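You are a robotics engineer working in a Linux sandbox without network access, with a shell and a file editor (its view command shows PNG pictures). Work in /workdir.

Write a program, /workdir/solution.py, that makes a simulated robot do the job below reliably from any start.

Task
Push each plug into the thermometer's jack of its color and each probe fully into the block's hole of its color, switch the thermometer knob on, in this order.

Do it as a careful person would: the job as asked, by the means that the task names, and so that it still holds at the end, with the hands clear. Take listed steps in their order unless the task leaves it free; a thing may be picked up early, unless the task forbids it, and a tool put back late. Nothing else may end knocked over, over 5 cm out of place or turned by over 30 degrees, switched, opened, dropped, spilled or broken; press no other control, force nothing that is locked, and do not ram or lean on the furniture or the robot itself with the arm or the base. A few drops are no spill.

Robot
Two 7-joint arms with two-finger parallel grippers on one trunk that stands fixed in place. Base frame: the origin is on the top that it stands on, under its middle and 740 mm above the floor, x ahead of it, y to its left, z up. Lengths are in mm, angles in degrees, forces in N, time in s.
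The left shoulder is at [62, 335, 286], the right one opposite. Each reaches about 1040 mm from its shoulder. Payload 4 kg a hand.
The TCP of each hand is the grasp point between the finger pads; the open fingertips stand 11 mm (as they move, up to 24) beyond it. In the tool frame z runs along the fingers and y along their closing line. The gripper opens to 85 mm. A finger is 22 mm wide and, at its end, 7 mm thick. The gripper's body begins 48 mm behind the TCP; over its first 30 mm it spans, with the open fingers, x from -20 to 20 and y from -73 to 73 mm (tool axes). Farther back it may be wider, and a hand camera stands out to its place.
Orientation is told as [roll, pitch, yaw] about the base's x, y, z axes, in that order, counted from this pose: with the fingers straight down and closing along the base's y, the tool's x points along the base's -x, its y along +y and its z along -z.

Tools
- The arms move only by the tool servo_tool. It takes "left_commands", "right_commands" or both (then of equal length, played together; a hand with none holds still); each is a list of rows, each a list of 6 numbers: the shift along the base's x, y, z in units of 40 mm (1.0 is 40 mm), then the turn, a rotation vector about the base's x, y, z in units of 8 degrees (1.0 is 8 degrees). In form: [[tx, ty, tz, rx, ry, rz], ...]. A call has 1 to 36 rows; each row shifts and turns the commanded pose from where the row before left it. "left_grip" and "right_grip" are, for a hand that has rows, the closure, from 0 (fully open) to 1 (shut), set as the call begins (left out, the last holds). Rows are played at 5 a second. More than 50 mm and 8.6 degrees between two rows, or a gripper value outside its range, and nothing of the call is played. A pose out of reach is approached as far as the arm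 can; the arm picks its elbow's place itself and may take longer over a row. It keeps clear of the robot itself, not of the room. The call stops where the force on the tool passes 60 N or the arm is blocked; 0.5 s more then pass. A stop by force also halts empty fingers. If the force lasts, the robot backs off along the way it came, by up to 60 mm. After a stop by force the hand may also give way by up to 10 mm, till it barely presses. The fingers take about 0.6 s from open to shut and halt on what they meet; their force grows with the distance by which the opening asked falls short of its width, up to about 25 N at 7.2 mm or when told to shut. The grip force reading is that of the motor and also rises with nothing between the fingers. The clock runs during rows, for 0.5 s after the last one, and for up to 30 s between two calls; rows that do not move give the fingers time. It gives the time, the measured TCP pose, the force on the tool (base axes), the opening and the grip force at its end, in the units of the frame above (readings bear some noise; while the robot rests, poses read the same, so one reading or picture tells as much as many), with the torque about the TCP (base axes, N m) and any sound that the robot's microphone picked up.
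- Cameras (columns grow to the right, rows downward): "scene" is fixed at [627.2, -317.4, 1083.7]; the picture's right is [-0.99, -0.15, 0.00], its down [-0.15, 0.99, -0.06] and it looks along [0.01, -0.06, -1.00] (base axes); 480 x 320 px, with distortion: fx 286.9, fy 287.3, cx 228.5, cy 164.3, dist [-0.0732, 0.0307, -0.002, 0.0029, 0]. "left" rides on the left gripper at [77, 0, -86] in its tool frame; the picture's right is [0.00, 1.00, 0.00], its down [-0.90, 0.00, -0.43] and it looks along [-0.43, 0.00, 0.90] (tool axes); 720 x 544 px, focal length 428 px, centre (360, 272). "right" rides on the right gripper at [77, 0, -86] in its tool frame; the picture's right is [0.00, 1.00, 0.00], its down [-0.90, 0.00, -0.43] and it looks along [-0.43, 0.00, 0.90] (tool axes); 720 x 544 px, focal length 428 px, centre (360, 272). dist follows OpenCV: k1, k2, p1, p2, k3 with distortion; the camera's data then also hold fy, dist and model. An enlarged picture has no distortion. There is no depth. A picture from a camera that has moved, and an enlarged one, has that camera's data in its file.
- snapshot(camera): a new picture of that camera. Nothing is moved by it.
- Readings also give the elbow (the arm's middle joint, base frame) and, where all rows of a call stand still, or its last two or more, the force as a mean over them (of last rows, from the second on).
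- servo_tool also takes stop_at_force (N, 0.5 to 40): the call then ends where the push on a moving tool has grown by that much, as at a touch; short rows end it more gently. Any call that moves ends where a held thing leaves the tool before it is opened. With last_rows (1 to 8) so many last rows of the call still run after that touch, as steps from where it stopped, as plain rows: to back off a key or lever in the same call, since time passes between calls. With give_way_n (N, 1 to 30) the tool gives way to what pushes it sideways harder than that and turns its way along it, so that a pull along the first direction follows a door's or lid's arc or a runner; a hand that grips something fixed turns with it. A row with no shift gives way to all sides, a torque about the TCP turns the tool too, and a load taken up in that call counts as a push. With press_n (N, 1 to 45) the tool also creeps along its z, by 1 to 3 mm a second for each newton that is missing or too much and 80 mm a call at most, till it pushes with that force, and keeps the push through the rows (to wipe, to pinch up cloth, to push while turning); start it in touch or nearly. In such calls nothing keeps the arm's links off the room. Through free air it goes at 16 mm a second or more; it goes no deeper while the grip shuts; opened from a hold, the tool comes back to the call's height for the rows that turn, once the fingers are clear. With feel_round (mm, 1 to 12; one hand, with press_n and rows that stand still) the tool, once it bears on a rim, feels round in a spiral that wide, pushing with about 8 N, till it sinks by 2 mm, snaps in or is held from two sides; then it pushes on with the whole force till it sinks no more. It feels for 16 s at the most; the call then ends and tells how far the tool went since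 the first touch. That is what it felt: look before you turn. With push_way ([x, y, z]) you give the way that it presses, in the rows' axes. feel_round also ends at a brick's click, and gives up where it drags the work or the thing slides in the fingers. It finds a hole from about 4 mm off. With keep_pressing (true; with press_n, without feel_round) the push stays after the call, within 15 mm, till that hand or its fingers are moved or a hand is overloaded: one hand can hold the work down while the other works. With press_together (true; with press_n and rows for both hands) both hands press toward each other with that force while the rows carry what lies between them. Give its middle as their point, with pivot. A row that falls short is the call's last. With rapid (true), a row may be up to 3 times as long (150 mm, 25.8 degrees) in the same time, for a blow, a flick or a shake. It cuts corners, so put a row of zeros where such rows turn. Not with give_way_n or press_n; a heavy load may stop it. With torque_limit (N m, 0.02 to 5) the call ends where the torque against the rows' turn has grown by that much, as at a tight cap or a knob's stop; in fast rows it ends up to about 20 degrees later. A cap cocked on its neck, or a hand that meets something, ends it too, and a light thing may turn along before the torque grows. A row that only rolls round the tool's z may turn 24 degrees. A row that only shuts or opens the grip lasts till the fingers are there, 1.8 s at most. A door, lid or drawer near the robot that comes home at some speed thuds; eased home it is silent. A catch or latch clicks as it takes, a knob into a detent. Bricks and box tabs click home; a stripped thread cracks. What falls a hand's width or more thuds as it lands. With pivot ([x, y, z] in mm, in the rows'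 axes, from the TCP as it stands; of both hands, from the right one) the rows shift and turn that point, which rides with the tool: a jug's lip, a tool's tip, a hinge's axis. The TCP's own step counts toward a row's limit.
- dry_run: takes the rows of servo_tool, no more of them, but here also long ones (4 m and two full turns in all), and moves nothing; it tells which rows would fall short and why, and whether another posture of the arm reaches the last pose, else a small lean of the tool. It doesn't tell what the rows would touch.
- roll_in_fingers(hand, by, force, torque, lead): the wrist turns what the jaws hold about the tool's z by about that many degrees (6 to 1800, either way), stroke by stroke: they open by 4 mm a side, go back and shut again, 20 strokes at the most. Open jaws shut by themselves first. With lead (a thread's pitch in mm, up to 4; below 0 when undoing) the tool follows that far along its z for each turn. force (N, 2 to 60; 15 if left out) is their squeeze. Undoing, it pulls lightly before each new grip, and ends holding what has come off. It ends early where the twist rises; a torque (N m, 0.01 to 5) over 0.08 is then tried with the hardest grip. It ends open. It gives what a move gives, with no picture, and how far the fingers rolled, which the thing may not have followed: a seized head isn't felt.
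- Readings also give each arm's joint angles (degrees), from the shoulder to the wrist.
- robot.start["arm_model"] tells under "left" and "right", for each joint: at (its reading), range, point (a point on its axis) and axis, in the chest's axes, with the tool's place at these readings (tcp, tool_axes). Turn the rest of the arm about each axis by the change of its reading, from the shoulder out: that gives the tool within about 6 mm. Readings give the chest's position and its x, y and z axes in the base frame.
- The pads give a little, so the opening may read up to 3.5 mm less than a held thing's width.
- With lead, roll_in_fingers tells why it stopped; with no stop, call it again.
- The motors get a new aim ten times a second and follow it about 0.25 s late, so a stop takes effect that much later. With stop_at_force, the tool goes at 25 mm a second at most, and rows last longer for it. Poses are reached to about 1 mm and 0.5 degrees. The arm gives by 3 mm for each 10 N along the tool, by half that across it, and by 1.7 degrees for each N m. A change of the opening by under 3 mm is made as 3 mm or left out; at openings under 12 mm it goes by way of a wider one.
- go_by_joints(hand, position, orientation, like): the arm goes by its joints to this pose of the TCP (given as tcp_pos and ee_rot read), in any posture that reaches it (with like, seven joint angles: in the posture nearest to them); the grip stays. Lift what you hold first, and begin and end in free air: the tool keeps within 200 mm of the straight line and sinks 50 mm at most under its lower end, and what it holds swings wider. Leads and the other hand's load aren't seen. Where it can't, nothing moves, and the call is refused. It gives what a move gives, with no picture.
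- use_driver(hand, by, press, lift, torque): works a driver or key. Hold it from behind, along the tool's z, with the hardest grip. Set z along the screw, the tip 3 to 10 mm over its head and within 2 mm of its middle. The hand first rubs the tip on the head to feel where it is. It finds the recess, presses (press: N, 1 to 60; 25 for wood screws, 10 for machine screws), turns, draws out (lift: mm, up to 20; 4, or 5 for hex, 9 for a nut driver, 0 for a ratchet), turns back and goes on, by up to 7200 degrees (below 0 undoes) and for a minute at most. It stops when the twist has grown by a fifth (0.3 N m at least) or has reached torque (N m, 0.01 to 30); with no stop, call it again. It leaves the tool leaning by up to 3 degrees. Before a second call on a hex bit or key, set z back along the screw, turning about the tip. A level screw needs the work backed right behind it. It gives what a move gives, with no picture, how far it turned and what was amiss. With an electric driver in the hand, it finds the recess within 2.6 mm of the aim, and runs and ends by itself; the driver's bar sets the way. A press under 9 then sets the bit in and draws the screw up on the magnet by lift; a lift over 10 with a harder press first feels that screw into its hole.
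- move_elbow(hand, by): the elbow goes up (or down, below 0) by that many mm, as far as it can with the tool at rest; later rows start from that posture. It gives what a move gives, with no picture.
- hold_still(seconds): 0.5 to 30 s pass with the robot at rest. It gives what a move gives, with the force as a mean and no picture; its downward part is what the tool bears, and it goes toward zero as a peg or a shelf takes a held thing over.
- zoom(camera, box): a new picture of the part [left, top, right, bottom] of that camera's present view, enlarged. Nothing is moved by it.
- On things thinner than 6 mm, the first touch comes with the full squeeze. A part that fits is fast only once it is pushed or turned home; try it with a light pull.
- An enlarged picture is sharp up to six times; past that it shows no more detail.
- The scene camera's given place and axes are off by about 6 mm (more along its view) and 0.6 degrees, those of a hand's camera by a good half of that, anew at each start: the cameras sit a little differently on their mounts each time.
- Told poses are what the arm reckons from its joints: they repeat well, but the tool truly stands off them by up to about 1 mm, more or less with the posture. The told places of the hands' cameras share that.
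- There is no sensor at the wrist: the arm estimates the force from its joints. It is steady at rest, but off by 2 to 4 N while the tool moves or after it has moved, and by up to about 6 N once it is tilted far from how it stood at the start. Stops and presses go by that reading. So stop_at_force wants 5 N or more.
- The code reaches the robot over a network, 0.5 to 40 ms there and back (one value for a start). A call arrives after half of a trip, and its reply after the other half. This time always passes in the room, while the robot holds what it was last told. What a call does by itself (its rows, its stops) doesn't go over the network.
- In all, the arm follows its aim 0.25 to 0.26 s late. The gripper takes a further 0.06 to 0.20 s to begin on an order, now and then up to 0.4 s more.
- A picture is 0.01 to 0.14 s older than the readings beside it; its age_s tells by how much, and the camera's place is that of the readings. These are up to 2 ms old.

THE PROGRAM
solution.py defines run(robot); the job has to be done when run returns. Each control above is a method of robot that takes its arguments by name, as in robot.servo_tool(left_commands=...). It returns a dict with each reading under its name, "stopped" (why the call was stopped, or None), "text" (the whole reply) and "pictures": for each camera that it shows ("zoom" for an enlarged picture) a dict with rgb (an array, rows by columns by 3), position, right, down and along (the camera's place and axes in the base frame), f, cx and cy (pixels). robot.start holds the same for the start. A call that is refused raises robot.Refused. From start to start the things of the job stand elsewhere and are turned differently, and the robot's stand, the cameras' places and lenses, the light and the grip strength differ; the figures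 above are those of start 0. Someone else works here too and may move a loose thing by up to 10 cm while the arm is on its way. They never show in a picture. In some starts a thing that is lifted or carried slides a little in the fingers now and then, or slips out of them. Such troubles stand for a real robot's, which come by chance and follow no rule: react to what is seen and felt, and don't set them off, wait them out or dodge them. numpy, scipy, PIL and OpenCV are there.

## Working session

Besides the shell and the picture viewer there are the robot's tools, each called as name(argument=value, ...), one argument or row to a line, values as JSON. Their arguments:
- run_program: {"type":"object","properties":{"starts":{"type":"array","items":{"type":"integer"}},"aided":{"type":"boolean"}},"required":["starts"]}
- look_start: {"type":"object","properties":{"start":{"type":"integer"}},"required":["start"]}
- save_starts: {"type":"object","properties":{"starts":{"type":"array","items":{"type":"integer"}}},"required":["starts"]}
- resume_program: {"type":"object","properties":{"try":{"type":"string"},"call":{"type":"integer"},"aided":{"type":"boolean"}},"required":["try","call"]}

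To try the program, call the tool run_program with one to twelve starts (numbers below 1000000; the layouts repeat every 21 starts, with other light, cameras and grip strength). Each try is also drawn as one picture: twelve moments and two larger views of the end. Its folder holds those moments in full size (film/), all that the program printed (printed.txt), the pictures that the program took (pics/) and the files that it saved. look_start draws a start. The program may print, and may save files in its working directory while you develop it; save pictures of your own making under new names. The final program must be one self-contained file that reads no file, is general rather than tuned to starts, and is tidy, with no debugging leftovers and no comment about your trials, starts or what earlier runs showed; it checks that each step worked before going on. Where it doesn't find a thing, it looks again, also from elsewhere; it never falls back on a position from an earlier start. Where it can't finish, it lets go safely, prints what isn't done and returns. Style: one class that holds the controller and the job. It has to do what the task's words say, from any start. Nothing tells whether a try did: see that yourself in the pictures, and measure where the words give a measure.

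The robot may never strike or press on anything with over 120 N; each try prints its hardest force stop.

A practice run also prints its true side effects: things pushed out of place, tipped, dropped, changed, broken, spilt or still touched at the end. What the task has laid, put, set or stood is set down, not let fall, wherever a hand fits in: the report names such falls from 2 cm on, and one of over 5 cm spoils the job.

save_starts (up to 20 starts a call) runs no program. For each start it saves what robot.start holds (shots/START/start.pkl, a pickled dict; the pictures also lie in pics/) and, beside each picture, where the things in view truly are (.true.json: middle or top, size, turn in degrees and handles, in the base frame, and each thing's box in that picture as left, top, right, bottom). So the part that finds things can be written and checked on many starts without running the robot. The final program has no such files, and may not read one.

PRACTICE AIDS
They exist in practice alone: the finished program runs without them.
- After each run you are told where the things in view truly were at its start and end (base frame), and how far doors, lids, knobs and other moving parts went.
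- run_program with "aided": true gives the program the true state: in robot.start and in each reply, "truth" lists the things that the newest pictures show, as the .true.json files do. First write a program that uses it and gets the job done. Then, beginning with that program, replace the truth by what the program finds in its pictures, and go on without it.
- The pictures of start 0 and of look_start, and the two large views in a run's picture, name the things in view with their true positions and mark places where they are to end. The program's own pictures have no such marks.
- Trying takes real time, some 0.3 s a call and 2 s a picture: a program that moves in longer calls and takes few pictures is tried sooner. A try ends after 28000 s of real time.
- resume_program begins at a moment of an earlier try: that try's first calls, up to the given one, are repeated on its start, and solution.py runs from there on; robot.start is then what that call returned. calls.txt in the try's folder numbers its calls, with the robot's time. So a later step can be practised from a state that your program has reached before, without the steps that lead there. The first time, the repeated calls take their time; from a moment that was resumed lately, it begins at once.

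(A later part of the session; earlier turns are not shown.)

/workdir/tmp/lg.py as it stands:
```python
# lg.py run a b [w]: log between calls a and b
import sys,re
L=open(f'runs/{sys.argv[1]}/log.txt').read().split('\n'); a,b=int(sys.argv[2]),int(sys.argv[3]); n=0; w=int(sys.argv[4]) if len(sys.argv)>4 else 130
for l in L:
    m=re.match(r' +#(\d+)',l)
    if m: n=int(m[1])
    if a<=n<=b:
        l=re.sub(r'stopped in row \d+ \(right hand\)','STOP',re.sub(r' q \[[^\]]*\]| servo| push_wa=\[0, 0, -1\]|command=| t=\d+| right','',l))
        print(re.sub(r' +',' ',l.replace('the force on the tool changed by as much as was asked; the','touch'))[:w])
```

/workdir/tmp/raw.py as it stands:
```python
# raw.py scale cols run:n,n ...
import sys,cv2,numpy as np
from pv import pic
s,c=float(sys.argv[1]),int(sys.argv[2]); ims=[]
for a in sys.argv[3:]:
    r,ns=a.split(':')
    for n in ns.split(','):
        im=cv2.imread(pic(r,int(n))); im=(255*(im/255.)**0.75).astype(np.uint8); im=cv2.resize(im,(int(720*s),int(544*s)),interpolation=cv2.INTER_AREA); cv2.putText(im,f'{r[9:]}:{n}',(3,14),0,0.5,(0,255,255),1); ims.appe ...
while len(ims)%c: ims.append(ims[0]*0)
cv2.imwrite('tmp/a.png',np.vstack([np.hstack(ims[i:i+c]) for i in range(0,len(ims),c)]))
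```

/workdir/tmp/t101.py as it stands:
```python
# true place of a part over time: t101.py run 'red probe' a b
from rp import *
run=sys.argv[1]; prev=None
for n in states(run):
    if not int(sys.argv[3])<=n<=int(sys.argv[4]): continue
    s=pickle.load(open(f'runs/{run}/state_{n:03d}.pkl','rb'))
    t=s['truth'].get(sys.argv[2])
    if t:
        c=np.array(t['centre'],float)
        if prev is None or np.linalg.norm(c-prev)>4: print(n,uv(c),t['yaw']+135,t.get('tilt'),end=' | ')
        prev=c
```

View /workdir/tmp/a.png

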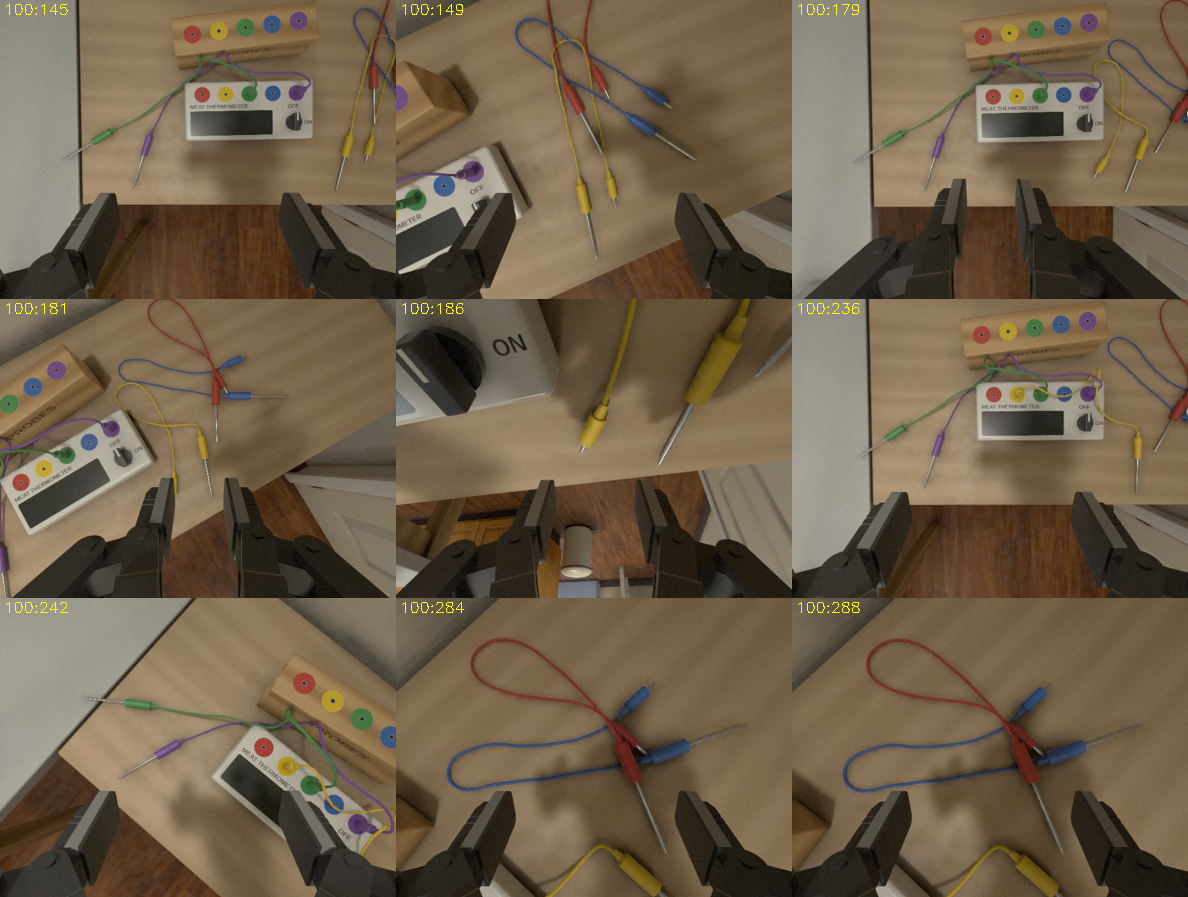

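```bash
cd /workdir; export PYTHONPATH=$PYTHONPATH:tmp; python3 tmp/t101.py 040_start121 'yellow probe' 0 900; ls runs/040_start121/state_*.pkl | sed 's/.*state_//;s/.pkl//' | awk '$1>=160 && $1<=380' | tr '\n' ' '
```

```text
3 [891.7  87.    7. ] 77.0 90 | 169 [895.9  82.7   7. ] 76.0 90 | 274 [896.6  84.9   7. ] 75.0 90 | 364 [ 626.5  -11.3 -214. ] 234.0 3 | 169 171 173 176 187 190 198 200 218 230 233 235 237 239 241 243 245 247 249 251 254 274 276 278 281 296 299 306 308 326 338 340 342 345 348 364 366 368 370 372 374 376 378 380 
```

```bash
cd /workdir; export PYTHONPATH=$PYTHONPATH:tmp; python3 tmp/raw.py 0.55 3 040_start121:233,274,276,296,338,342,345,364,374; python3 tmp/lg.py 040_start121 346 362 150
```

```text
 #346 3 grip=0.47 [897.4 156.1 79.9] F [ 0.4 0.3 -0.5] w 45.1 
 #347 9 [895.4 156.3 87. ] F [-1.1 -0.9 1.6] w 45.1 
 #348 snapshot
< hover <red probe c=[897.8 154.2 15. ] hd=-41 sl=10 m=0.16>
 truth [874. 173.9 10. ] hd 146.0 tilt 82 err [ 1.4 -0.4 -0.2]
> pick (<red probe c=[897.8 154.2 15. ] hd=-41 sl=10 m=0.16>,<grip 0 0 0 r0 cost -1>)
 #349 3 grip=0.71 [895.6 156.4 87.5] F [-1.2 -0.9 1.4] w 25.2 
 #350 3 [894.8 156.6 48.6] F [ 0.1 -1.1 0.2] w 25.2 
 #351 7 stop_at=6 [895.3 156.3 29.4] F [-0.7 0.3 0. ] w 25.2 
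 #352 4 grip=1.0 [895.1 156.4 30.3] F [-0.5 -0.1 0.1] w 13.2 
 #353 4 [895.2 156.3 75.3] F [-1.1 0.7 -0.4] w 13.2 
> lay_down ()
 #354 25 [560.1 152.8 339.2] F [-0.8 0.8 -0.7] w 13.2 
 #355 18 [608.1 83. 118.7] F [-2.8 -0.6 -6.2] w 13.2 STOP: the force on the tool passed its limit at 69 N (the readin
 #356 4 [611.5 85.4 193.7] F [ 0. 0.3 -0.3] w 13.2 
 #357 go_by hand=right positio=[488.6670433524892, -371.54728626825244, 190.0] orienta=[-2.170024031947385, 4.404490256921607, 167.3089035130473] like
 #358 11 [597.6 58.8 52.1] F [-0.8 0.6 0.4] w 13.2 
> let_go (<red probe c=[598.4 59.2 7. ] hd=31 sl=0>)
 #359 12 stop_at=6 [597.6 59. 27.2] F [-1.9 -1.1 2.4] w 13.2 STOP: touch
 #360 3 grip=0.67 [597.5 59.1 26.8] F [-1.3 -0.3 1.9] w 27.6 
 #361 4 [597.2 58.7 102. ] F [-0.4 1.4 -0.3] w 28.1 
> park ((yellow,probe))
 #362 3 grip=0.0 [597.3 59. 101.3] F [-0.8 1.3 -0.2] w 85.2 
> sweep (((yellow,probe)),2)
```

View /workdir/tmp/a.png

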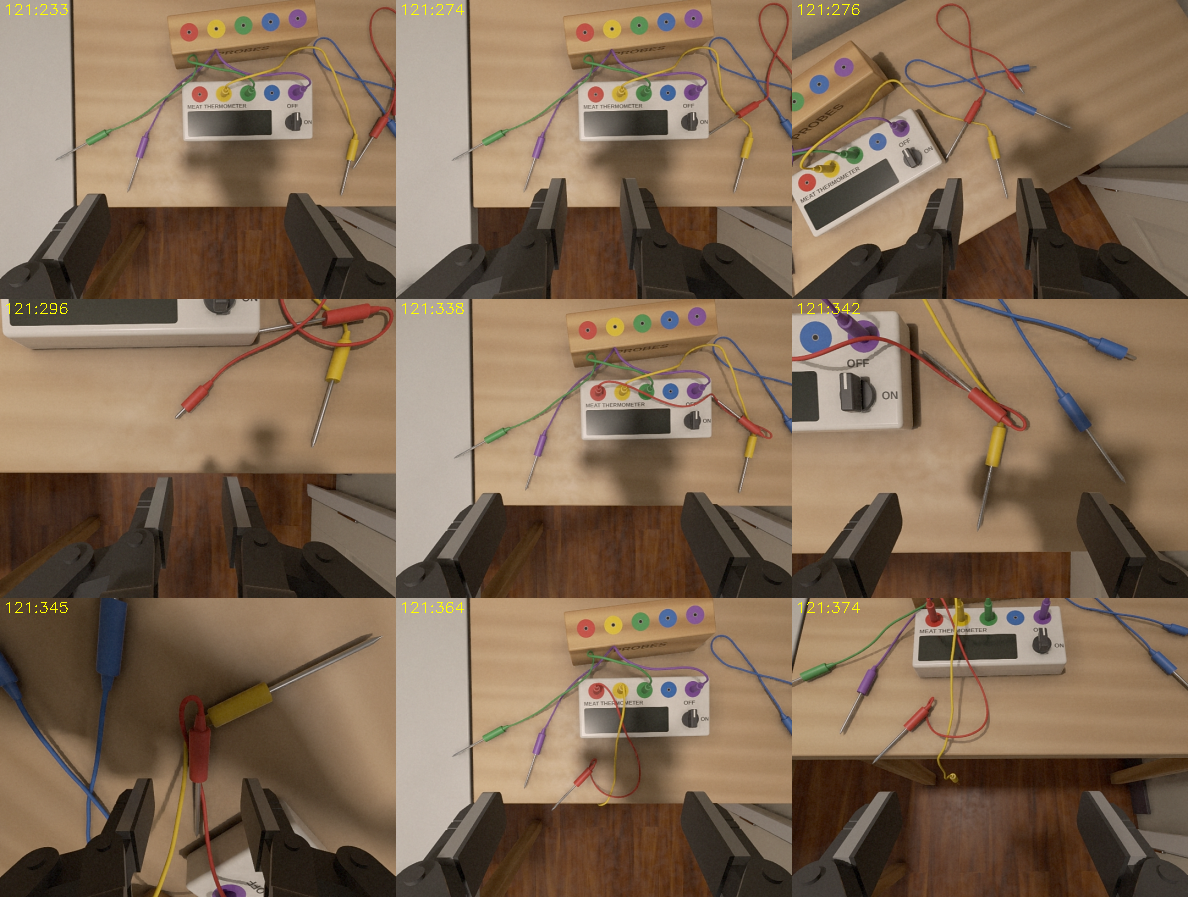

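```bash
cd /workdir; cat src/c_see.py | head -c 29500
```

```text
    # ------------------------------------------------------------------ pictures

    def view_of(self, picture):
        """A picture with its camera, a soft mask for each colour and the fingers' shadow."""
        rgb = cv2.GaussianBlur(picture["rgb"].astype(np.float32), (0, 0), 0.7) + 6
        red, blue = np.log(rgb[..., 0] / rgb[..., 1]), np.log(rgb[..., 2] / rgb[..., 1])
        wood = np.clip((0.35 * red - 0.6 * blue) / 0.4825, 0, 1)
        vivid = np.hypot(red - 0.35 * wood, blue + 0.6 * wood)
        hue = np.degrees(np.arctan2(blue + 0.3, red - 0.2))
        masks = {name: np.clip((vivid / level - 0.3) / 0.7, 0, 1)
                 * (np.abs(self.wrap(hue - middle)) < width)
                 for name, (middle, width, level) in self.COLOURS.items()}
        rows, columns = np.indices(red.shape) + 0.5
        rays = self.unit(np.dstack([columns - picture["cx"], rows - picture["cy"],
                                    np.full(red.shape, picture["f"])]))
        told = np.stack([picture[name] for name in ("right", "down", "along")], 1)
        view = Record(rgb=np.sqrt(rgb), shade=np.log(rgb.mean(2)), masks=masks, rays=rays,
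                      f=picture["f"], middle=np.array([picture["cx"], picture["cy"]]) - 0.5,
                      told=(np.array(picture["position"]), told), hinges=self.hinges,
                      tool=(self.tcp, self.axes))
        view.origin, view.axes = self.mounted(view, self.mount, self.offsets)
        in_tool = rays @ (self.axes.T @ view.axes).T
        origin = (view.origin - self.tcp) @ self.axes
        hidden = np.zeros(red.shape, bool)
        for face in (12.0, 4.0, -4.0, -12.0):
            reach = (face - origin[0]) / np.minimum(in_tool[..., 0], -1e-3)
            y, z = (origin[k] + reach * in_tool[..., k] for k in (1, 2))
            beside, behind = np.abs(y) - self.opening / 2, self.finger_reach(self.opening) - z
            hidden |= (behind > -1) & (beside > -0.7) & ((beside < 17) | (behind > 32 + face))
        view.open = (~hidden).astype(np.float32)
        return view

    @staticmethod
    def finger_reach(opening):
        """How far the fingertips stand beyond the TCP."""
        return float(np.interp(opening, [12, 34, 60, 85], [24, 23.3, 19, 11]))

    def mounted(self, view, mount, offsets):
        """The camera's place and axes, corrected for the joints and for how it sits on its mount."""
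        origin, axes = self.corrected(view.told, view.hinges, offsets)
        return origin + axes @ mount[:3], axes @ Rotation.from_rotvec(mount[3:], degrees=True).as_matrix()

    @staticmethod
    def project(view, points):
        local = (points - view.origin) @ view.axes
        return view.f * local[..., :2] / np.maximum(local[..., 2:], 1.0) + view.middle

    def sample(self, view, image, points):
        """The image's values at a two-dimensional array of points in the room."""
        pixels = np.clip(self.project(view, points), -9, 9999).astype(np.float32)
        return cv2.remap(image, pixels[..., 0], pixels[..., 1], cv2.INTER_LINEAR)

    def plane_grid(self, centre, half, step=1.0, yaw=0.0):
        """A level square of points; columns run along `yaw` and rows to its left."""
        span = np.arange(-half, half + step / 2, step)
        return (centre + span[None, :, None] * self.heading(yaw)
                + span[:, None, None] * self.heading(yaw + 90))

    @staticmethod
    def on_level(origin, rays, height):
        return origin + rays * ((height - origin[2]) / np.minimum(rays[..., 2:], -1e-3))

    # ------------------------------------------------------------------ thermometer and block

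    def find_rack(self, view, kind, near, half, known=None):
        """Finds a row of five coloured discs at the height of this rack, or returns None."""
        size, step = self.RACKS[kind], 2.0
        grid = self.plane_grid(np.array([near[0], near[1], size.top]), half + 100, step)
        radius = np.hypot(*np.mgrid[-10:11, -10:11]) * step
        inside, ring = (radius > 5) & (radius < 13), (radius > 15.5) & (radius < 20)
        kernel = (inside / inside.sum() - ring / ring.sum()).astype(np.float32)
        discs = {name: cv2.filter2D(self.sample(view, mask * view.open, grid), -1, kernel)
                 for name, mask in view.masks.items()}
        slots = [discs[name] for name in known.order] if known else [np.max(list(discs.values()), 0)] * 5
        facing = self.bearing(near - self.shoulder) - 90
        best, count = (0.0,), len(grid) - 100
        for yaw in known.yaw + np.arange(-30, 31, 1.5) if known else facing + np.arange(-90, 90, 1.5):
            shifts = np.round(50 + np.outer(np.arange(-2, 3), self.heading(yaw)[:2])
                              * self.SOCKET_STEP / step).astype(int)
            total = sum(disc[y:y + count, x:x + count] for disc, (x, y) in zip(slots, shifts))
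            y, x = np.unravel_index(total.argmax(), total.shape)
            if total[y, x] > best[0]:
                best = total[y, x], yaw, grid[y + 50, x + 50], shifts + (x, y)
        if best[0] < (1.9 if known else 3.5):
            return None
        order = known.order if known else [max(discs, key=lambda name: discs[name][y, x])
                                           for x, y in best[3]]
        if len(set(order)) < 5:
            return None
        return Record(kind=kind, centre=best[2], yaw=float(best[1]), order=order, **vars(size),
                      faintest=min(discs[name][y, x] for name, (x, y) in zip(order, best[3])))

    def disc_middles(self, view, rack):
        """Rays (camera axes) to the middles of the discs whose rims show, and their places."""
        spokes = self.heading(np.arange(0, 360, 7.5))
        radii = self.DISC_RADIUS + np.arange(-4.875, 4, 0.25)
        rays, places = [], []
        for slot, colour in enumerate(rack.order):
            centre = self.socket(rack, colour)
            clear = view.open - sum(mask for name, mask in view.masks.items() if name != colour)
            for _ in range(3):
                points = centre + spokes[:, None] * radii[None, :, None]
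                profile = self.sample(view, view.masks[colour], points)
                level = profile[:, :4].mean(1)
                good = ((level > 0.6) & (profile[:, -4:].mean(1) < 0.15)
                        & (self.sample(view, clear, points).min(1) > 0.6))
                if good.sum() < 12:
                    break
                edge = 0.25 * np.minimum(profile[good] / level[good, None], 1).sum(1) - 4.5
                fit = least_squares(lambda x: np.append(spokes[good, :2] @ x[:2] + x[2] - edge, x[2] / 2),
                                    np.zeros(3), loss="cauchy", f_scale=0.3)
                centre = centre + [*fit.x[:2], 0]
            if good.sum() >= 24 and np.sum(np.abs(fit.fun) < 0.5) >= 22:
                rays.append((centre - view.origin) @ view.axes)
                places.append((slot - 2) * self.SOCKET_STEP)
        return np.reshape(rays, (-1, 3)), np.array(places)

    def disc_errors(self, origin, axes, discs, top, pose):
        points = self.on_level(origin, discs[0] @ axes.T, top)
        return (points[:, :2] - pose[:2] - np.outer(discs[1], self.heading(pose[2])[:2])).ravel()

    def refine_rack(self, view, rack):
        """The rack fitted to the rims of its discs, or None where too few of them show."""
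        discs = self.disc_middles(view, rack)
        if len(discs[1]) < 2:
            return None
        fit = least_squares(lambda pose: self.disc_errors(view.origin, view.axes, discs, rack.top, pose),
                            [*rack.centre[:2], rack.yaw], loss="soft_l1", f_scale=0.4)
        misses = np.sort(np.linalg.norm(fit.fun.reshape(-1, 2), axis=1))
        if misses[-2 if len(misses) > 3 else -1] > 0.7 + 0.008 * np.ptp(discs[1]):
            return None
        return Record(**{**vars(rack), "centre": np.array([*fit.x[:2], rack.top]), "yaw": fit.x[2]})

    def calibrate(self, views):
        """Fits the camera's mount and the joints' offsets to views of the racks from several sides.
        Returns both, and how far the discs then are from agreeing."""
        found = [(view, self.find_rack(view, kind, rack.centre, 20, rack))
                 for view in views for kind, rack in self.racks.items()]
        sightings = [(view, rack, self.disc_middles(view, rack)) for view, rack in found if rack]
        spread = np.repeat([3.0, 0.25, 0.08], [3, 3, 7])

        def errors(x):
            poses = dict(zip(self.racks, x[13:].reshape(2, 3)))
            return np.concatenate([0.3 * x[:13] / spread] + [
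                self.disc_errors(*self.mounted(view, x[:6], x[6:13]), discs, rack.top, poses[rack.kind])
                for view, rack, discs in sightings])

        fit = least_squares(errors, np.concatenate(
            [self.mount, self.offsets] + [[*rack.centre[:2], rack.yaw] for rack in self.racks.values()]), loss="soft_l1")
        return fit.x[:6], fit.x[6:13], float(np.sqrt(np.mean(fit.fun[13:] ** 2)))

    def find_table(self, view, rack):
        """The table's front edge: the longest step from dark to bright before the thermometer."""
        best = (0.0,)
        for yaw in rack.yaw + np.arange(-25, 25.1, 0.5):
            grid = self.plane_grid(rack.centre * (1, 1, 0), 330, 3.0, yaw)[:72]
            seen = self.sample(view, view.open, grid) > 0.99
            strip = self.sample(view, view.shade, grid)
            steps = (np.clip(strip[2:] - strip[:-2], -0.5, 0.5) * (seen[2:] & seen[:-2])).sum(1)
            if steps.max() > best[0]:
                best = steps.max(), yaw, grid[steps.argmax() + 1, 110]
        if best[0] < 12:
            return None
        return Record(yaw=best[1], front=best[2], along=self.heading(best[1]),
                      inward=self.heading(best[1] + 90))

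    # ------------------------------------------------------------------ plugs and probes

    def outside(self, origin, rays, part, pin=False):
        """How far each ray passes outside a part's coloured outline, or that of its pin."""
        size = self.PARTS[part.kind]
        offset, cos = origin - part.centre, rays @ part.axis
        sin = np.sqrt(np.maximum(1 - cos ** 2, 1e-6))
        across = np.abs(rays @ np.cross(part.axis, offset)) / sin
        along = (offset @ part.axis - cos * (rays @ offset)) / sin
        end, wide = size.half, 0.65 * size.radius
        pieces = [(self.POINT - end - size.pin, -end, 2.0), (1.2 - end - size.pin, -end, 0.5)] if pin else [
            (-end, end, size.radius), (end, end + 3, wide), (end + 3, end + 6, wide / 2 + 1.2),
            (end + 6, end + 10, 2.5), (end + 10, end + 14, 1.6)]
        return np.min([np.maximum(across - radius,
                                  np.abs(along - (low + high) / 2 * sin) - (high - low) / 2 * sin
                                  - np.abs(cos) * np.sqrt(np.maximum(radius ** 2 - across ** 2, 0)))
                       for low, high, radius in pieces], 0)

    def patch(self, view, part, margin):
        """The pixels round a part that nothing hides: their rays and colour values."""
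        distance = np.linalg.norm(part.centre - view.origin)
        x, y = self.project(view, part.centre).astype(int)
        half, stride = int((40 + margin) * 1.5 * view.f / distance), max(1, int(0.6 * view.f / distance))
        window = np.s_[max(y - half, 0):max(y + half, 0):stride, max(x - half, 0):max(x + half, 0):stride]
        rays = view.rays[window].reshape(-1, 3) @ view.axes.T
        others = sum(mask[window] for name, mask in view.masks.items() if name != part.colour)
        keep = ((view.open[window] - others).ravel() > 0.6) & (self.outside(view.origin, rays, part) < margin)
        for rack in self.racks.values():
            keep &= np.linalg.norm(self.on_level(view.origin, rays, rack.top) - self.socket(rack, part.colour),
                                   axis=1) > self.DISC_RADIUS + 1
        return Record(origin=view.origin, rays=rays[keep], pixel=distance / view.f, stride=stride,
                      values=view.masks[part.colour][window].ravel()[keep])

    def fit_outline(self, views, shape, spread):
        """Fits shape(x), a part, to its colour in the views; x stays within about `spread` of 0.

        The part comes back with its misfit (0 is perfect), the share of it that was in view and
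        the share of it in which its colour was missing.
        """
        x = np.zeros(len(spread))
        for blur in (1.5, 0.0):
            patches = [self.patch(view, shape(x), 3 + 3 * blur) for view in views]

            def cover(patch, part):
                gap = self.outside(patch.origin, patch.rays, part) + self.THINNING.get(part.colour, 0) * patch.pixel
                return 0.5 - 0.5 * np.tanh(gap / (2 * max(blur, 0.55 * patch.pixel)))

            def errors(x):
                part = shape(x)
                return np.concatenate([(cover(p, part) - p.values) * p.pixel * p.stride for p in patches]
                                      + [0.5 * x / spread])

            x = least_squares(errors, x, max_nfev=20, xtol=1e-3, ftol=1e-4, method="lm").x
        part = shape(x)
        patches = [self.patch(view, part, 5) for view in views]
        models = [cover(patch, part) for patch in patches]
        part.misfit = max(float(np.sum((model - patch.values) ** 2) + 1) / (model.sum() + 1)
                          for model, patch in zip(models, patches))
        part.missing = max(float(model @ (1 - patch.values) + 1) / (model.sum() + 1)
                           for model, patch in zip(models, patches))
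        half = self.PARTS[part.kind].half
        line = part.centre + np.linspace(-half - 3, half + 14, 12)[None, :, None] * part.axis
        part.seen = min(float(self.sample(view, view.open, line).mean()) for view in views)
        return part

    def fit_lying(self, views, part, free):
        """Refines a part's pose; its height and slope are `free` only with two views or more."""
        yaw, slope = self.bearing(part.axis), np.degrees(np.arcsin(part.axis[2]))

        def shape(x):
            rise = np.radians(slope + x[4])
            return Record(colour=part.colour, kind=part.kind, centre=part.centre + x[:3],
                          axis=self.heading(yaw + x[3]) * np.cos(rise) + UP * np.sin(rise))

        spread = np.array([20, 20, 10, 40, 20] if free else [20, 20, 0.05, 40, 0.1])
        return self.fit_outline(views, shape, spread)

    def fit_anyhow(self, views, part):
        """A part fitted to several views: lying as given, or else raised and sloping."""
        flat, guesses = self.fit_lying(views, part, False), [part]
        if flat.misfit > 0.3:
            ray = (views[0].origin - part.centre) / (views[0].origin - part.centre)[2]
            guesses += [Record(colour=part.colour, kind=part.kind, centre=part.centre + rise * ray,
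                               axis=self.unit(self.heading(self.bearing(part.axis)) + slope * UP))
                        for rise, slope in product((-15, 0, 15, 30, 50, 70, 90), (-0.6, 0, 0.6))]
        size = self.PARTS[part.kind]
        raised = [fit for fit in (self.fit_lying(views, guess, True) for guess in guesses)
                  if fit.centre[2] > size.radius + size.half * abs(fit.axis[2]) - 2 and fit.misfit < flat.misfit - 0.04]
        return min([flat] + raised, key=lambda fit: fit.misfit)

    def within(self, rack, points, margin=0.0):
        """Whether points lie over a rack."""
        offset = points - rack.centre
        behind = offset @ self.heading(rack.yaw + 90)
        return ((np.abs(offset @ self.heading(rack.yaw)) < self.RACK_HALF + margin)
                & (behind > -rack.front - margin) & (behind < rack.back + margin))

    def seated_part(self, colour, kind):
        centre = self.socket(self.racks[kind], colour) + self.PARTS[kind].half * UP
        return Record(colour=colour, kind=kind, centre=centre, axis=UP)

    def find_parts(self, view, colour, limit=0.25):
        """The plugs and probes of a colour that lie loose in the view and fit within a limit,
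        best fit first."""
        rays = view.rays @ view.axes.T
        mask = (view.masks[colour] * view.open > 0.45) & (rays[..., 2] < -0.25)
        for kind, rack in self.racks.items():
            on_top = self.on_level(view.origin, rays[mask], rack.top)
            loose = np.linalg.norm(on_top - self.socket(rack, colour), axis=1) > self.DISC_RADIUS + 2
            if (colour, kind) in self.seated:
                loose &= self.outside(view.origin, rays[mask], self.seated_part(colour, kind)) > 2.5
            mask[mask] = loose
        mask = cv2.morphologyEx(mask.astype(np.uint8), cv2.MORPH_CLOSE, np.ones((3, 3), np.uint8))
        pixel = (view.origin[2] - 6) / np.maximum(-rays[..., 2], 0.25) / view.f
        width = cv2.distanceTransform(mask, cv2.DIST_L2, 5) * pixel
        count, labels = cv2.connectedComponents((width > 3.9).astype(np.uint8))
        found = []
        for label in range(1, count):
            blob = rays[labels == label]
            floor = 0.0
            for rack in self.racks.values():
                if self.within(rack, self.on_level(view.origin, blob.mean(0), rack.top + 6)):
                    floor = rack.top
            points = self.on_level(view.origin, blob, floor + 6.5)
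            centre = points.mean(0)
            inward = (centre - self.table.front) @ self.table.inward
            if (len(points) < 8 or width[labels == label].max() > 11
                    or not -15 < inward < self.TABLE_DEPTH + 15 or np.ptp(points, axis=0).max() > 80):
                continue
            axis = np.linalg.eigh(np.cov(points.T))[1][:, 2]
            guesses = [Record(colour=colour, kind=kind, axis=self.heading(self.bearing(axis) + flip),
                              centre=np.array([*centre[:2], floor + size.radius]))
                       for (kind, size), flip in product(self.PARTS.items(), (0, 180))
                       if (colour, kind) not in self.seated]
            fits = [self.fit_lying([view], guess, False) for guess in guesses]
            found += sorted((fit for fit in fits if fit.seen > 0.95), key=lambda fit: fit.misfit)[:1]
        return sorted((part for part in found if part.misfit < limit), key=lambda part: part.misfit)

    def fit_held(self, first, second, hole):
        """The held part, in the room, fitted to two views with different things behind it.

        Its body is the colour that both views share, and what changes between them lies behind
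        it. Its rear face is brighter than its side. A needle shows against the disc round `hole`.
        """
        part, axes = self.in_room(self.held, second.tool), second.tool[1]
        size, origin = self.PARTS[part.kind], second.origin
        ways = np.stack([part.axis, axes[:, 1], np.cross(part.axis, axes[:, 1])])
        scale = np.linalg.norm(part.centre - origin) / second.f
        body = np.minimum(1.5 * np.minimum(first.masks[part.colour], second.masks[part.colour]), 1)
        change = np.linalg.norm(2 * np.log(first.rgb / second.rgb), axis=2)
        # Between the pads the body mirrors the fingers, so colour that is missing counts little
        # unless something behind it shows there. The cord does not count at all.
        behind = 0.2 + 0.8 * np.clip((change - 0.5) / 0.4, 0, 1)
        thick = cv2.morphologyEx(body, cv2.MORPH_OPEN, cv2.getStructuringElement(cv2.MORPH_ELLIPSE, (21, 21)))
        thick[int(self.project(second, part.centre + size.half * part.axis)[1]):] = 1
        window = np.s_[190:450:2, 310:410]
        free = ((second.open > 0) & (body < thick + 0.3))[window]
        rays, body, behind = second.rays[window][free] @ second.axes.T, body[window][free], behind[window][free]
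        disc = self.plane_grid(hole, 12.5, 0.5)
        radius = np.linalg.norm(disc - hole, axis=2)
        others = sum(mask for name, mask in second.masks.items() if name != part.colour)
        shown = ((radius > 3.8) & (radius < 12.5) & (self.sample(second, second.open - others, disc) > 0.7)
                 & (part.kind == "probe"))
        disc_rays = self.unit(disc - origin)[shown]
        bare = 1 - self.sample(second, second.masks[part.colour], disc)[shown]
        arc = np.radians(np.arange(-50, 51, 10))[:, None]
        shades = {soft: cv2.GaussianBlur(first.shade + second.shade, (0, 0), 1.5 * soft) / 2 for soft in (1.5, 0.5)}

        def shape(x):
            axis = self.unit(self.turn(axes[:, 1], x[3]) @ part.axis + np.radians(x[4]) * axes[:, 1])
            return Record(colour=part.colour, kind=part.kind, axis=axis,
                          centre=part.centre + x[:3] @ ways + size.half / 2 * (part.axis - axis))

        def errors(x, soft, keep):
            trial = shape(x)
            miss = 0.5 - 0.5 * np.tanh(self.outside(origin, rays[keep], trial) / soft) - body[keep]
            miss *= np.where(miss > 0, behind[keep], 1.0)
            needle = 0.5 - 0.5 * np.tanh(self.outside(origin, disc_rays, trial, True) / soft) - bare
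            spokes = np.cos(arc) * np.cross(axes[:, 1], trial.axis) + np.sin(arc) * axes[:, 1]
            rim = trial.centre + (size.half - 0.7) * trial.axis + np.stack(
                [(size.radius + step) * spokes for step in (-0.5 - soft / 2, 0.5 + soft / 2)])
            face, side = self.sample(second, shades[soft], rim)
            return np.concatenate([1.4 * scale * miss, 0.5 * needle, 2 * np.exp(2 * np.minimum(side - face, 0)),
                                   np.arcsinh(x / (2.5, 2.0, 1.0, 5.0, 0.7))])

        fits = []
        for slide, pitch in product((0, -8, 8), (0, -6, 6, -15, 15, -28, 28)):
            x = np.array([slide, 0, 0, pitch, 0], float)
            for soft, margin in ((1.5, 9), (0.5, 3)):
                keep = self.outside(origin, rays, shape(x)) < margin
                x = least_squares(lambda y: errors(x + y - 1, soft, keep), np.ones(5), method="lm", diff_step=0.1,
                                  max_nfev=70, xtol=1e-3, ftol=1e-3).x + x - 1
            fits.append((np.sum(errors(x, 0.5, np.s_[:]) ** 2), *x))
        misfit, *x = min(fits)
        return Record(**vars(shape(np.array(x))), misfit=misfit)

    def find_hole(self, view, colour, near, reach):
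        """The middle of a socket's dark hole in its bright rim, or None where it does not show."""
        step = 0.2
        grid = self.plane_grid(near, reach + 6, step)
        radius = np.hypot(*np.mgrid[-30:31, -30:31]) * step

        def mean(image, zone):
            return cv2.filter2D(self.sample(view, image, grid), -1, (zone / zone.sum()).astype(np.float32))[30:-30, 30:-30]

        contrast = mean(view.shade, (radius > 2.3) & (radius < 2.9)) - mean(view.shade, radius < 1.8)
        disc = mean(view.masks[colour], radius > 4) * mean(1 - view.masks[colour], radius < 2.8)
        y, x = np.unravel_index((contrast + disc).argmax(), disc.shape)
        return grid[y + 30, x + 30] if contrast[y, x] > 0.3 and disc[y, x] > 0.3 else None

    def find_point(self, view, part):
        """How far a needle's point, seen against its disc, is off its expected place; None if unseen."""
        sight = self.unit(self.tip(part) - view.origin)
        onward = self.unit(sight * (sight @ part.axis) - part.axis)
        ways = np.stack([onward, np.cross(sight, onward)])
        arc = np.radians(np.arange(-90, 91, 10))
        spokes = np.c_[np.cos(arc), np.sin(arc)] @ ways
        steps = np.mgrid[-8:8.1:0.2, -2.4:2.5:0.2].reshape(2, -1).T @ ways
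        centres = (self.tip(part) + self.POINT * part.axis + steps)[:, None]
        scores = np.mean([(self.sample(view, view.masks[part.colour], centres + (2 + gap) * spokes)
                           - self.sample(view, view.masks[part.colour], centres + (2 - gap) * spokes)).mean(1)
                          for gap in (0.3, 0.7)], 0)
        step = steps[scores.argmax()]
        return step - sight * step[2] / sight[2] if scores.max() > 0.5 else None

    def standing_out(self, view, colour, kind):
        """About how far a part stands out of its socket, by its rear end; None if it is not there."""
        size = self.PARTS[kind]
        steps = np.mgrid[-1.4:1.5:0.7, -1.4:1.5:0.7, -2:size.pin + 1:0.5].reshape(3, -1).T
        end = self.socket(self.racks[kind], colour) + (size.height - 0.7) * UP
        across = self.unit(np.cross(UP, view.origin - end))
        arc = np.radians(np.r_[-145:146:10])
        spokes = np.outer(np.cos(arc), np.cross(across, UP)) + np.outer(np.sin(arc), across)
        inner = np.vstack([end + (size.radius - 0.9) * spokes] + [
            end + rise * UP + side * width * across for side in (-1, 1) for rise, width in ((7, 2.2), (9, 1.8))])
        outer = inner + 1.6 * np.vstack([spokes, -across, -across, across, across])
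        inner, outer = inner + steps[:, None], outer + steps[:, None]
        edge = np.linalg.norm(self.sample(view, view.rgb, inner) - self.sample(view, view.rgb, outer), axis=2)
        inside, around = (self.sample(view, view.masks[colour], points) for points in (inner, outer))
        scores = (inside * (np.minimum(edge / 5, 1) + 1 - around)).mean(1) / 2 - 0.003 * np.sum(steps[:, :2] ** 2, 1)
        return float(steps[scores.argmax(), 2]) if scores.max() > 0.28 else None

    def arch_side(self, view):
        """To which side the held part's cord arches: 1 for the picture's right, -1 for its left."""
        part = self.in_room(self.held, view.tool)
        x, y = self.project(view, part.centre + (self.PARTS[part.kind].half + 8) * part.axis).astype(int)
        mask = (view.masks[part.colour] * view.open > 0.5).astype(np.uint8)
        near = cv2.morphologyEx(mask, cv2.MORPH_OPEN, np.ones((5, 5), np.uint8))[:y + 50]
        return 1 if near[:, x + 25:].sum() > near[:, :x - 25].sum() else -1

    def cords_near(self, view, colour, hole, inner, outer):
        """The colours of other leads that show between two distances from a hole."""
        grid = self.plane_grid(hole + 1.5 * UP, outer + 0.5, 0.5)
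        distance = np.linalg.norm(grid - hole, axis=2)
        ring = grid[(inner <= distance) & (distance < outer)][None]
        return {name for name, mask in view.masks.items()
                if name != colour and np.sum(self.sample(view, mask * view.open, ring) > 0.7) > 30}

    def crosses(self, view, colour, others, middle):
        """Whether one of some other leads reaches into the loop in which a loose lead lies."""
        grid = self.plane_grid(middle * (1, 1, 0) + 3 * UP, 140)
        rays = self.unit(grid - view.origin)
        bare = ~np.any([self.within(rack, self.on_level(view.origin, rays, rack.top), 3)
                        for rack in self.racks.values()], 0)
        shown = (bare & (self.sample(view, view.masks[name] * view.open, grid) > 0.55) for name in (colour, *others))
        # A cord's blurred edge can pass for another colour, so thin fringes are left out.
        own, *foreign = (cv2.morphologyEx(np.uint8(mask), cv2.MORPH_OPEN, np.ones((2, 2))) for mask in shown)
        if not own.any():
            return False
        loop = cv2.fillConvexPoly(np.zeros_like(own), cv2.convexHull(cv2.findNonZero(own)), 1)
        inside, beside = cv2.erode(loop, np.ones((9, 9))), cv2.dilate(own, np.ones((9, 9)))
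        return any(min(np.sum(inside & other), np.sum(beside & other)) > 20 for other in foreign)
```

```bash
cd /workdir; cat tmp/rp.py tmp/pv.py tmp/mk.py src/x_one.py; ls runs | tail -n 75 | tr '\n' ' '; df -h . | tail -1
```

```text
import sys,pickle,json,glob,re; sys.path.insert(0,'/workdir/tmp')
from job import *
from pv import pic
np.set_printoptions(precision=1,suppress=True,linewidth=200)
U=np.array([1,-1,0])/2**.5;V=np.array([1,1,0])/2**.5
def uv(p): p=np.asarray(p,float); return np.array([p@U,p@V,p[2]])
def xy(u,v,z): return U*u+V*v+UP*z
class _R: Refused=KeyError; start=pickle.load(open('/workdir/shots/0/start.pkl','rb'))
import functools
@functools.lru_cache(None)
def joints(run):
    Q={};q=None
    for l in open(f'runs/{run}/log.txt'):
        m=re.search(r' q \[([^]]*)\]',l)
        if m: q=np.array(m[1].split(),float)
        m=re.match(r' +#(\d+) (snap|zoom)',l)
        if m: Q[int(m[1])]=q
    return Q
def states(run): return sorted(int(f.split('_')[-1][:-4]) for f in glob.glob(f'runs/{run}/state_*.pkl'))
def at(run,n,j=None):
    j=j or ThermometerJob(_R)
    s=pickle.load(open(f'runs/{run}/state_{int(n):03d}.pkl','rb')); vars(j).update(s)
    if 'hinges' not in s: j.joints=joints(run)[int(n)]; j.hinges=j.joint_axes(j.joints)
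    f=pic(run,n); d=json.load(open(f[:-4]+'.json')); d={k:(np.array(v,float) if isinstance(v,list) else v) for k,v in d.items()}
    d['rgb']=cv2.imread(f)[:,:,::-1].copy(); v=j.view_of(d); v.raw=d['rgb']
    return j,v
def fmt(x): return '<%s %s %s hd=%.0f sl=%.1f m=%.2f>'%(x.colour,x.kind,uv(x.centre),ThermometerJob.wrap(ThermometerJob.bearing(x.axis)+45),np.degrees(np.arcsin(np.clip(x.axis[2],-1,1))),getattr(x,'misfit',0))
def tru(j,colour,kind):
    t=j.truth.get(colour+' '+kind); return t and 'truth %s hd=%.0f tilt=%s'%(uv(t['centre']),t['yaw']+135,t.get('tilt'))
def mid(p): return uv(p.centre-p.axis*(2 if p.kind=='plug' else 30))
BGR=dict(red=(0,0,255),yellow=(0,255,255),green=(0,255,0),blue=(255,120,0),purple=(255,0,200))
def show(j,v,parts=(),box=None,scale=1,mask=False):
    im=(255*(v.raw[:,:,::-1]/255.)**0.8).astype(np.uint8)
    if mask: im=np.clip(sum(v.masks[k][...,None]*np.array(BGR[k]) for k in BGR)+(1-v.open[...,None])*60,0,255).astype(np.uint8)
    x0,y0,x1,y1=box or (0,0,720,544)
    im=cv2.resize(im[y0:y1,x0:x1],None,fx=scale,fy=scale,interpolation=cv2.INTER_CUBIC)
    rays=(v.rays[y0:y1,x0:x1]@v.axes.T).reshape(-1,3)
    for p in parts:
        for pin in(False,True):
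            d=cv2.resize(j.outside(v.origin,rays,p,pin).reshape(y1-y0,x1-x0),im.shape[1::-1])
            cv2.drawContours(im,cv2.findContours((d<0).astype(np.uint8),cv2.RETR_LIST,cv2.CHAIN_APPROX_NONE)[0],-1,(255,255,0) if pin else (255,255,255),1)
    return im
def out(ims,cols=None):
    cols=cols or len(ims); ims=list(ims)
    while len(ims)%cols: ims.append(ims[0]*0)
    cv2.imwrite('tmp/a.png',np.vstack([np.hstack(ims[i:i+cols]) for i in range(0,len(ims),cols)]))
def picks(run):
    L=open(f'runs/{run}/log.txt').read().split('\n')
    for i,l in enumerate(L):
        m=re.match(r'> pick \(<(\w+) (\w+).*<view (\d+)>,<grip (\S+) (\S+) (\S+)',l)
        if m:
            n=[re.match(r' +#(\d+) snap',k) for k in L[i+1:i+8]]; n=[k for k in n if k]
            if n: yield m[1],m[2],int(m[3]),int(n[0][1]),tuple(map(int,m.groups()[3:]))
# pv.py run scale cols n1 n2 ... [crop=x0,y0,x1,y1]: montage of my pictures by my call number
import sys,glob,cv2,numpy as np,os
def pic(run,n):
    st=sorted(glob.glob(f'runs/{run}/state_*.pkl'),key=lambda s:int(s.split('_')[-1][:-4]))
    ps=sorted([p for p in glob.glob(f'runs/{run}/pics/*_right.png')+glob.glob(f'runs/{run}/pics/*_zoom.png') if not os.path.basename(p).startswith('000_')],key=lambda s:int(os.path.basename(s).split('_')[0]))
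    k=max(i for i,s in enumerate(st) if int(s.split('_')[-1][:-4])<=int(n)); return ps[k-len(st)]
if __name__=='__main__':
    a=sys.argv[1:]; crop=[x for x in a if x.startswith('crop=')]; a=[x for x in a if x not in crop]
    run,scale,cols=a[0],float(a[1]),int(a[2]); ims=[]
    if os.path.exists('tmp/a.png'): os.remove('tmp/a.png')
    for n in a[3:]:
        if ':' in n: run,n=n.split(':')
        im=cv2.imread(pic(run,n))
        if crop: x0,y0,x1,y1=map(int,crop[0][5:].split(',')); im=im[y0:y1,x0:x1]
        im=cv2.resize((255*(im/255.)**0.8).astype(np.uint8),None,fx=scale,fy=scale,interpolation=cv2.INTER_AREA if scale<1 else cv2.INTER_CUBIC)
        cv2.putText(im,f'{run[4:]}:{n}',(3,12),0,0.45,(0,255,255),1); ims.append(im)
    while len(ims)%cols: ims.append(ims[0]*0)
    cv2.imwrite('tmp/a.png',np.vstack([np.hstack(ims[i:i+cols]) for i in range(0,len(ims),cols)]))
# mk.py run state_n "held or None" "code": dev build that resumes with that state
import sys,pickle,os,glob
sys.argv[2]=max(k for k in (int(f.split('_')[-1][:-4]) for f in glob.glob(f'runs/{sys.argv[1]}/state_*.pkl')) if k<=int(sys.argv[2])); print('state',sys.argv[2])
s=pickle.load(open(f'runs/{sys.argv[1]}/state_{int(sys.argv[2]):03d}.pkl','rb')); s={k:s[k] for k in('mount','offsets','racks','seated','table','span','from_right','home','sources','slants') if k in s}
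os.system('./build.sh x_one.py >/dev/null'); open('solution.py','a').write(f'\nSTATE={pickle.dumps(s)!r}\nHELD={sys.argv[3]}\nCODE={sys.argv[4]!r}\n')

def _one(self):
    import pickle
    vars(self).update({k:v for k,v in pickle.loads(STATE).items() if k in('mount','offsets','racks','seated','table','span','from_right','home','sources','slants')})
    if HELD:
        self.held=self.in_tool(self.seated_part(*HELD),(self.tcp,self.axes)); self.held_width=2*self.PARTS[HELD[1]].radius; self.seated.discard(HELD); self.snapped=True
        self.upward=self.unit(UP*0+[-0.54,0,-0.84]); hole=self.socket(self.racks[HELD[1]],HELD[0])
    exec(CODE,{**globals(),**locals()})
ThermometerJob.run=_one
023_start7 023_start9 024_start7 025_start7 026_start7 027_start7 028_start7 029_start7 030_start7 031_start7 032_start0 032_start1 032_start2 032_start3 032_start4 032_start5 032_start6 032_start7 032_start8 032_start9 033_start14 033_start15 033_start16 033_start2 034_start6 035_start6 036_start44 036_start47 036_start50 036_start52 036_start53 036_start55 036_start56 036_start57 036_start59 036_start60 036_start61 036_start62 037_start63 037_start64 037_start66 037_start67 037_start68 037_start69 037_start70 037_start71 037_start72 037_start75 037_start79 037_start82 038_start44 038_start47 038_start57 038_start59 038_start68 038_start72 038_start79 038_start82 039_start100 039_start16 039_start37 039_start58 039_start79 040_start100 040_start101 040_start103 040_start104 040_start121 040_start86 040_start87 040_start89 040_start93 040_start96 040_start98 040_start99 /dev/vda        252G  9.7G   72G  12% /
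```

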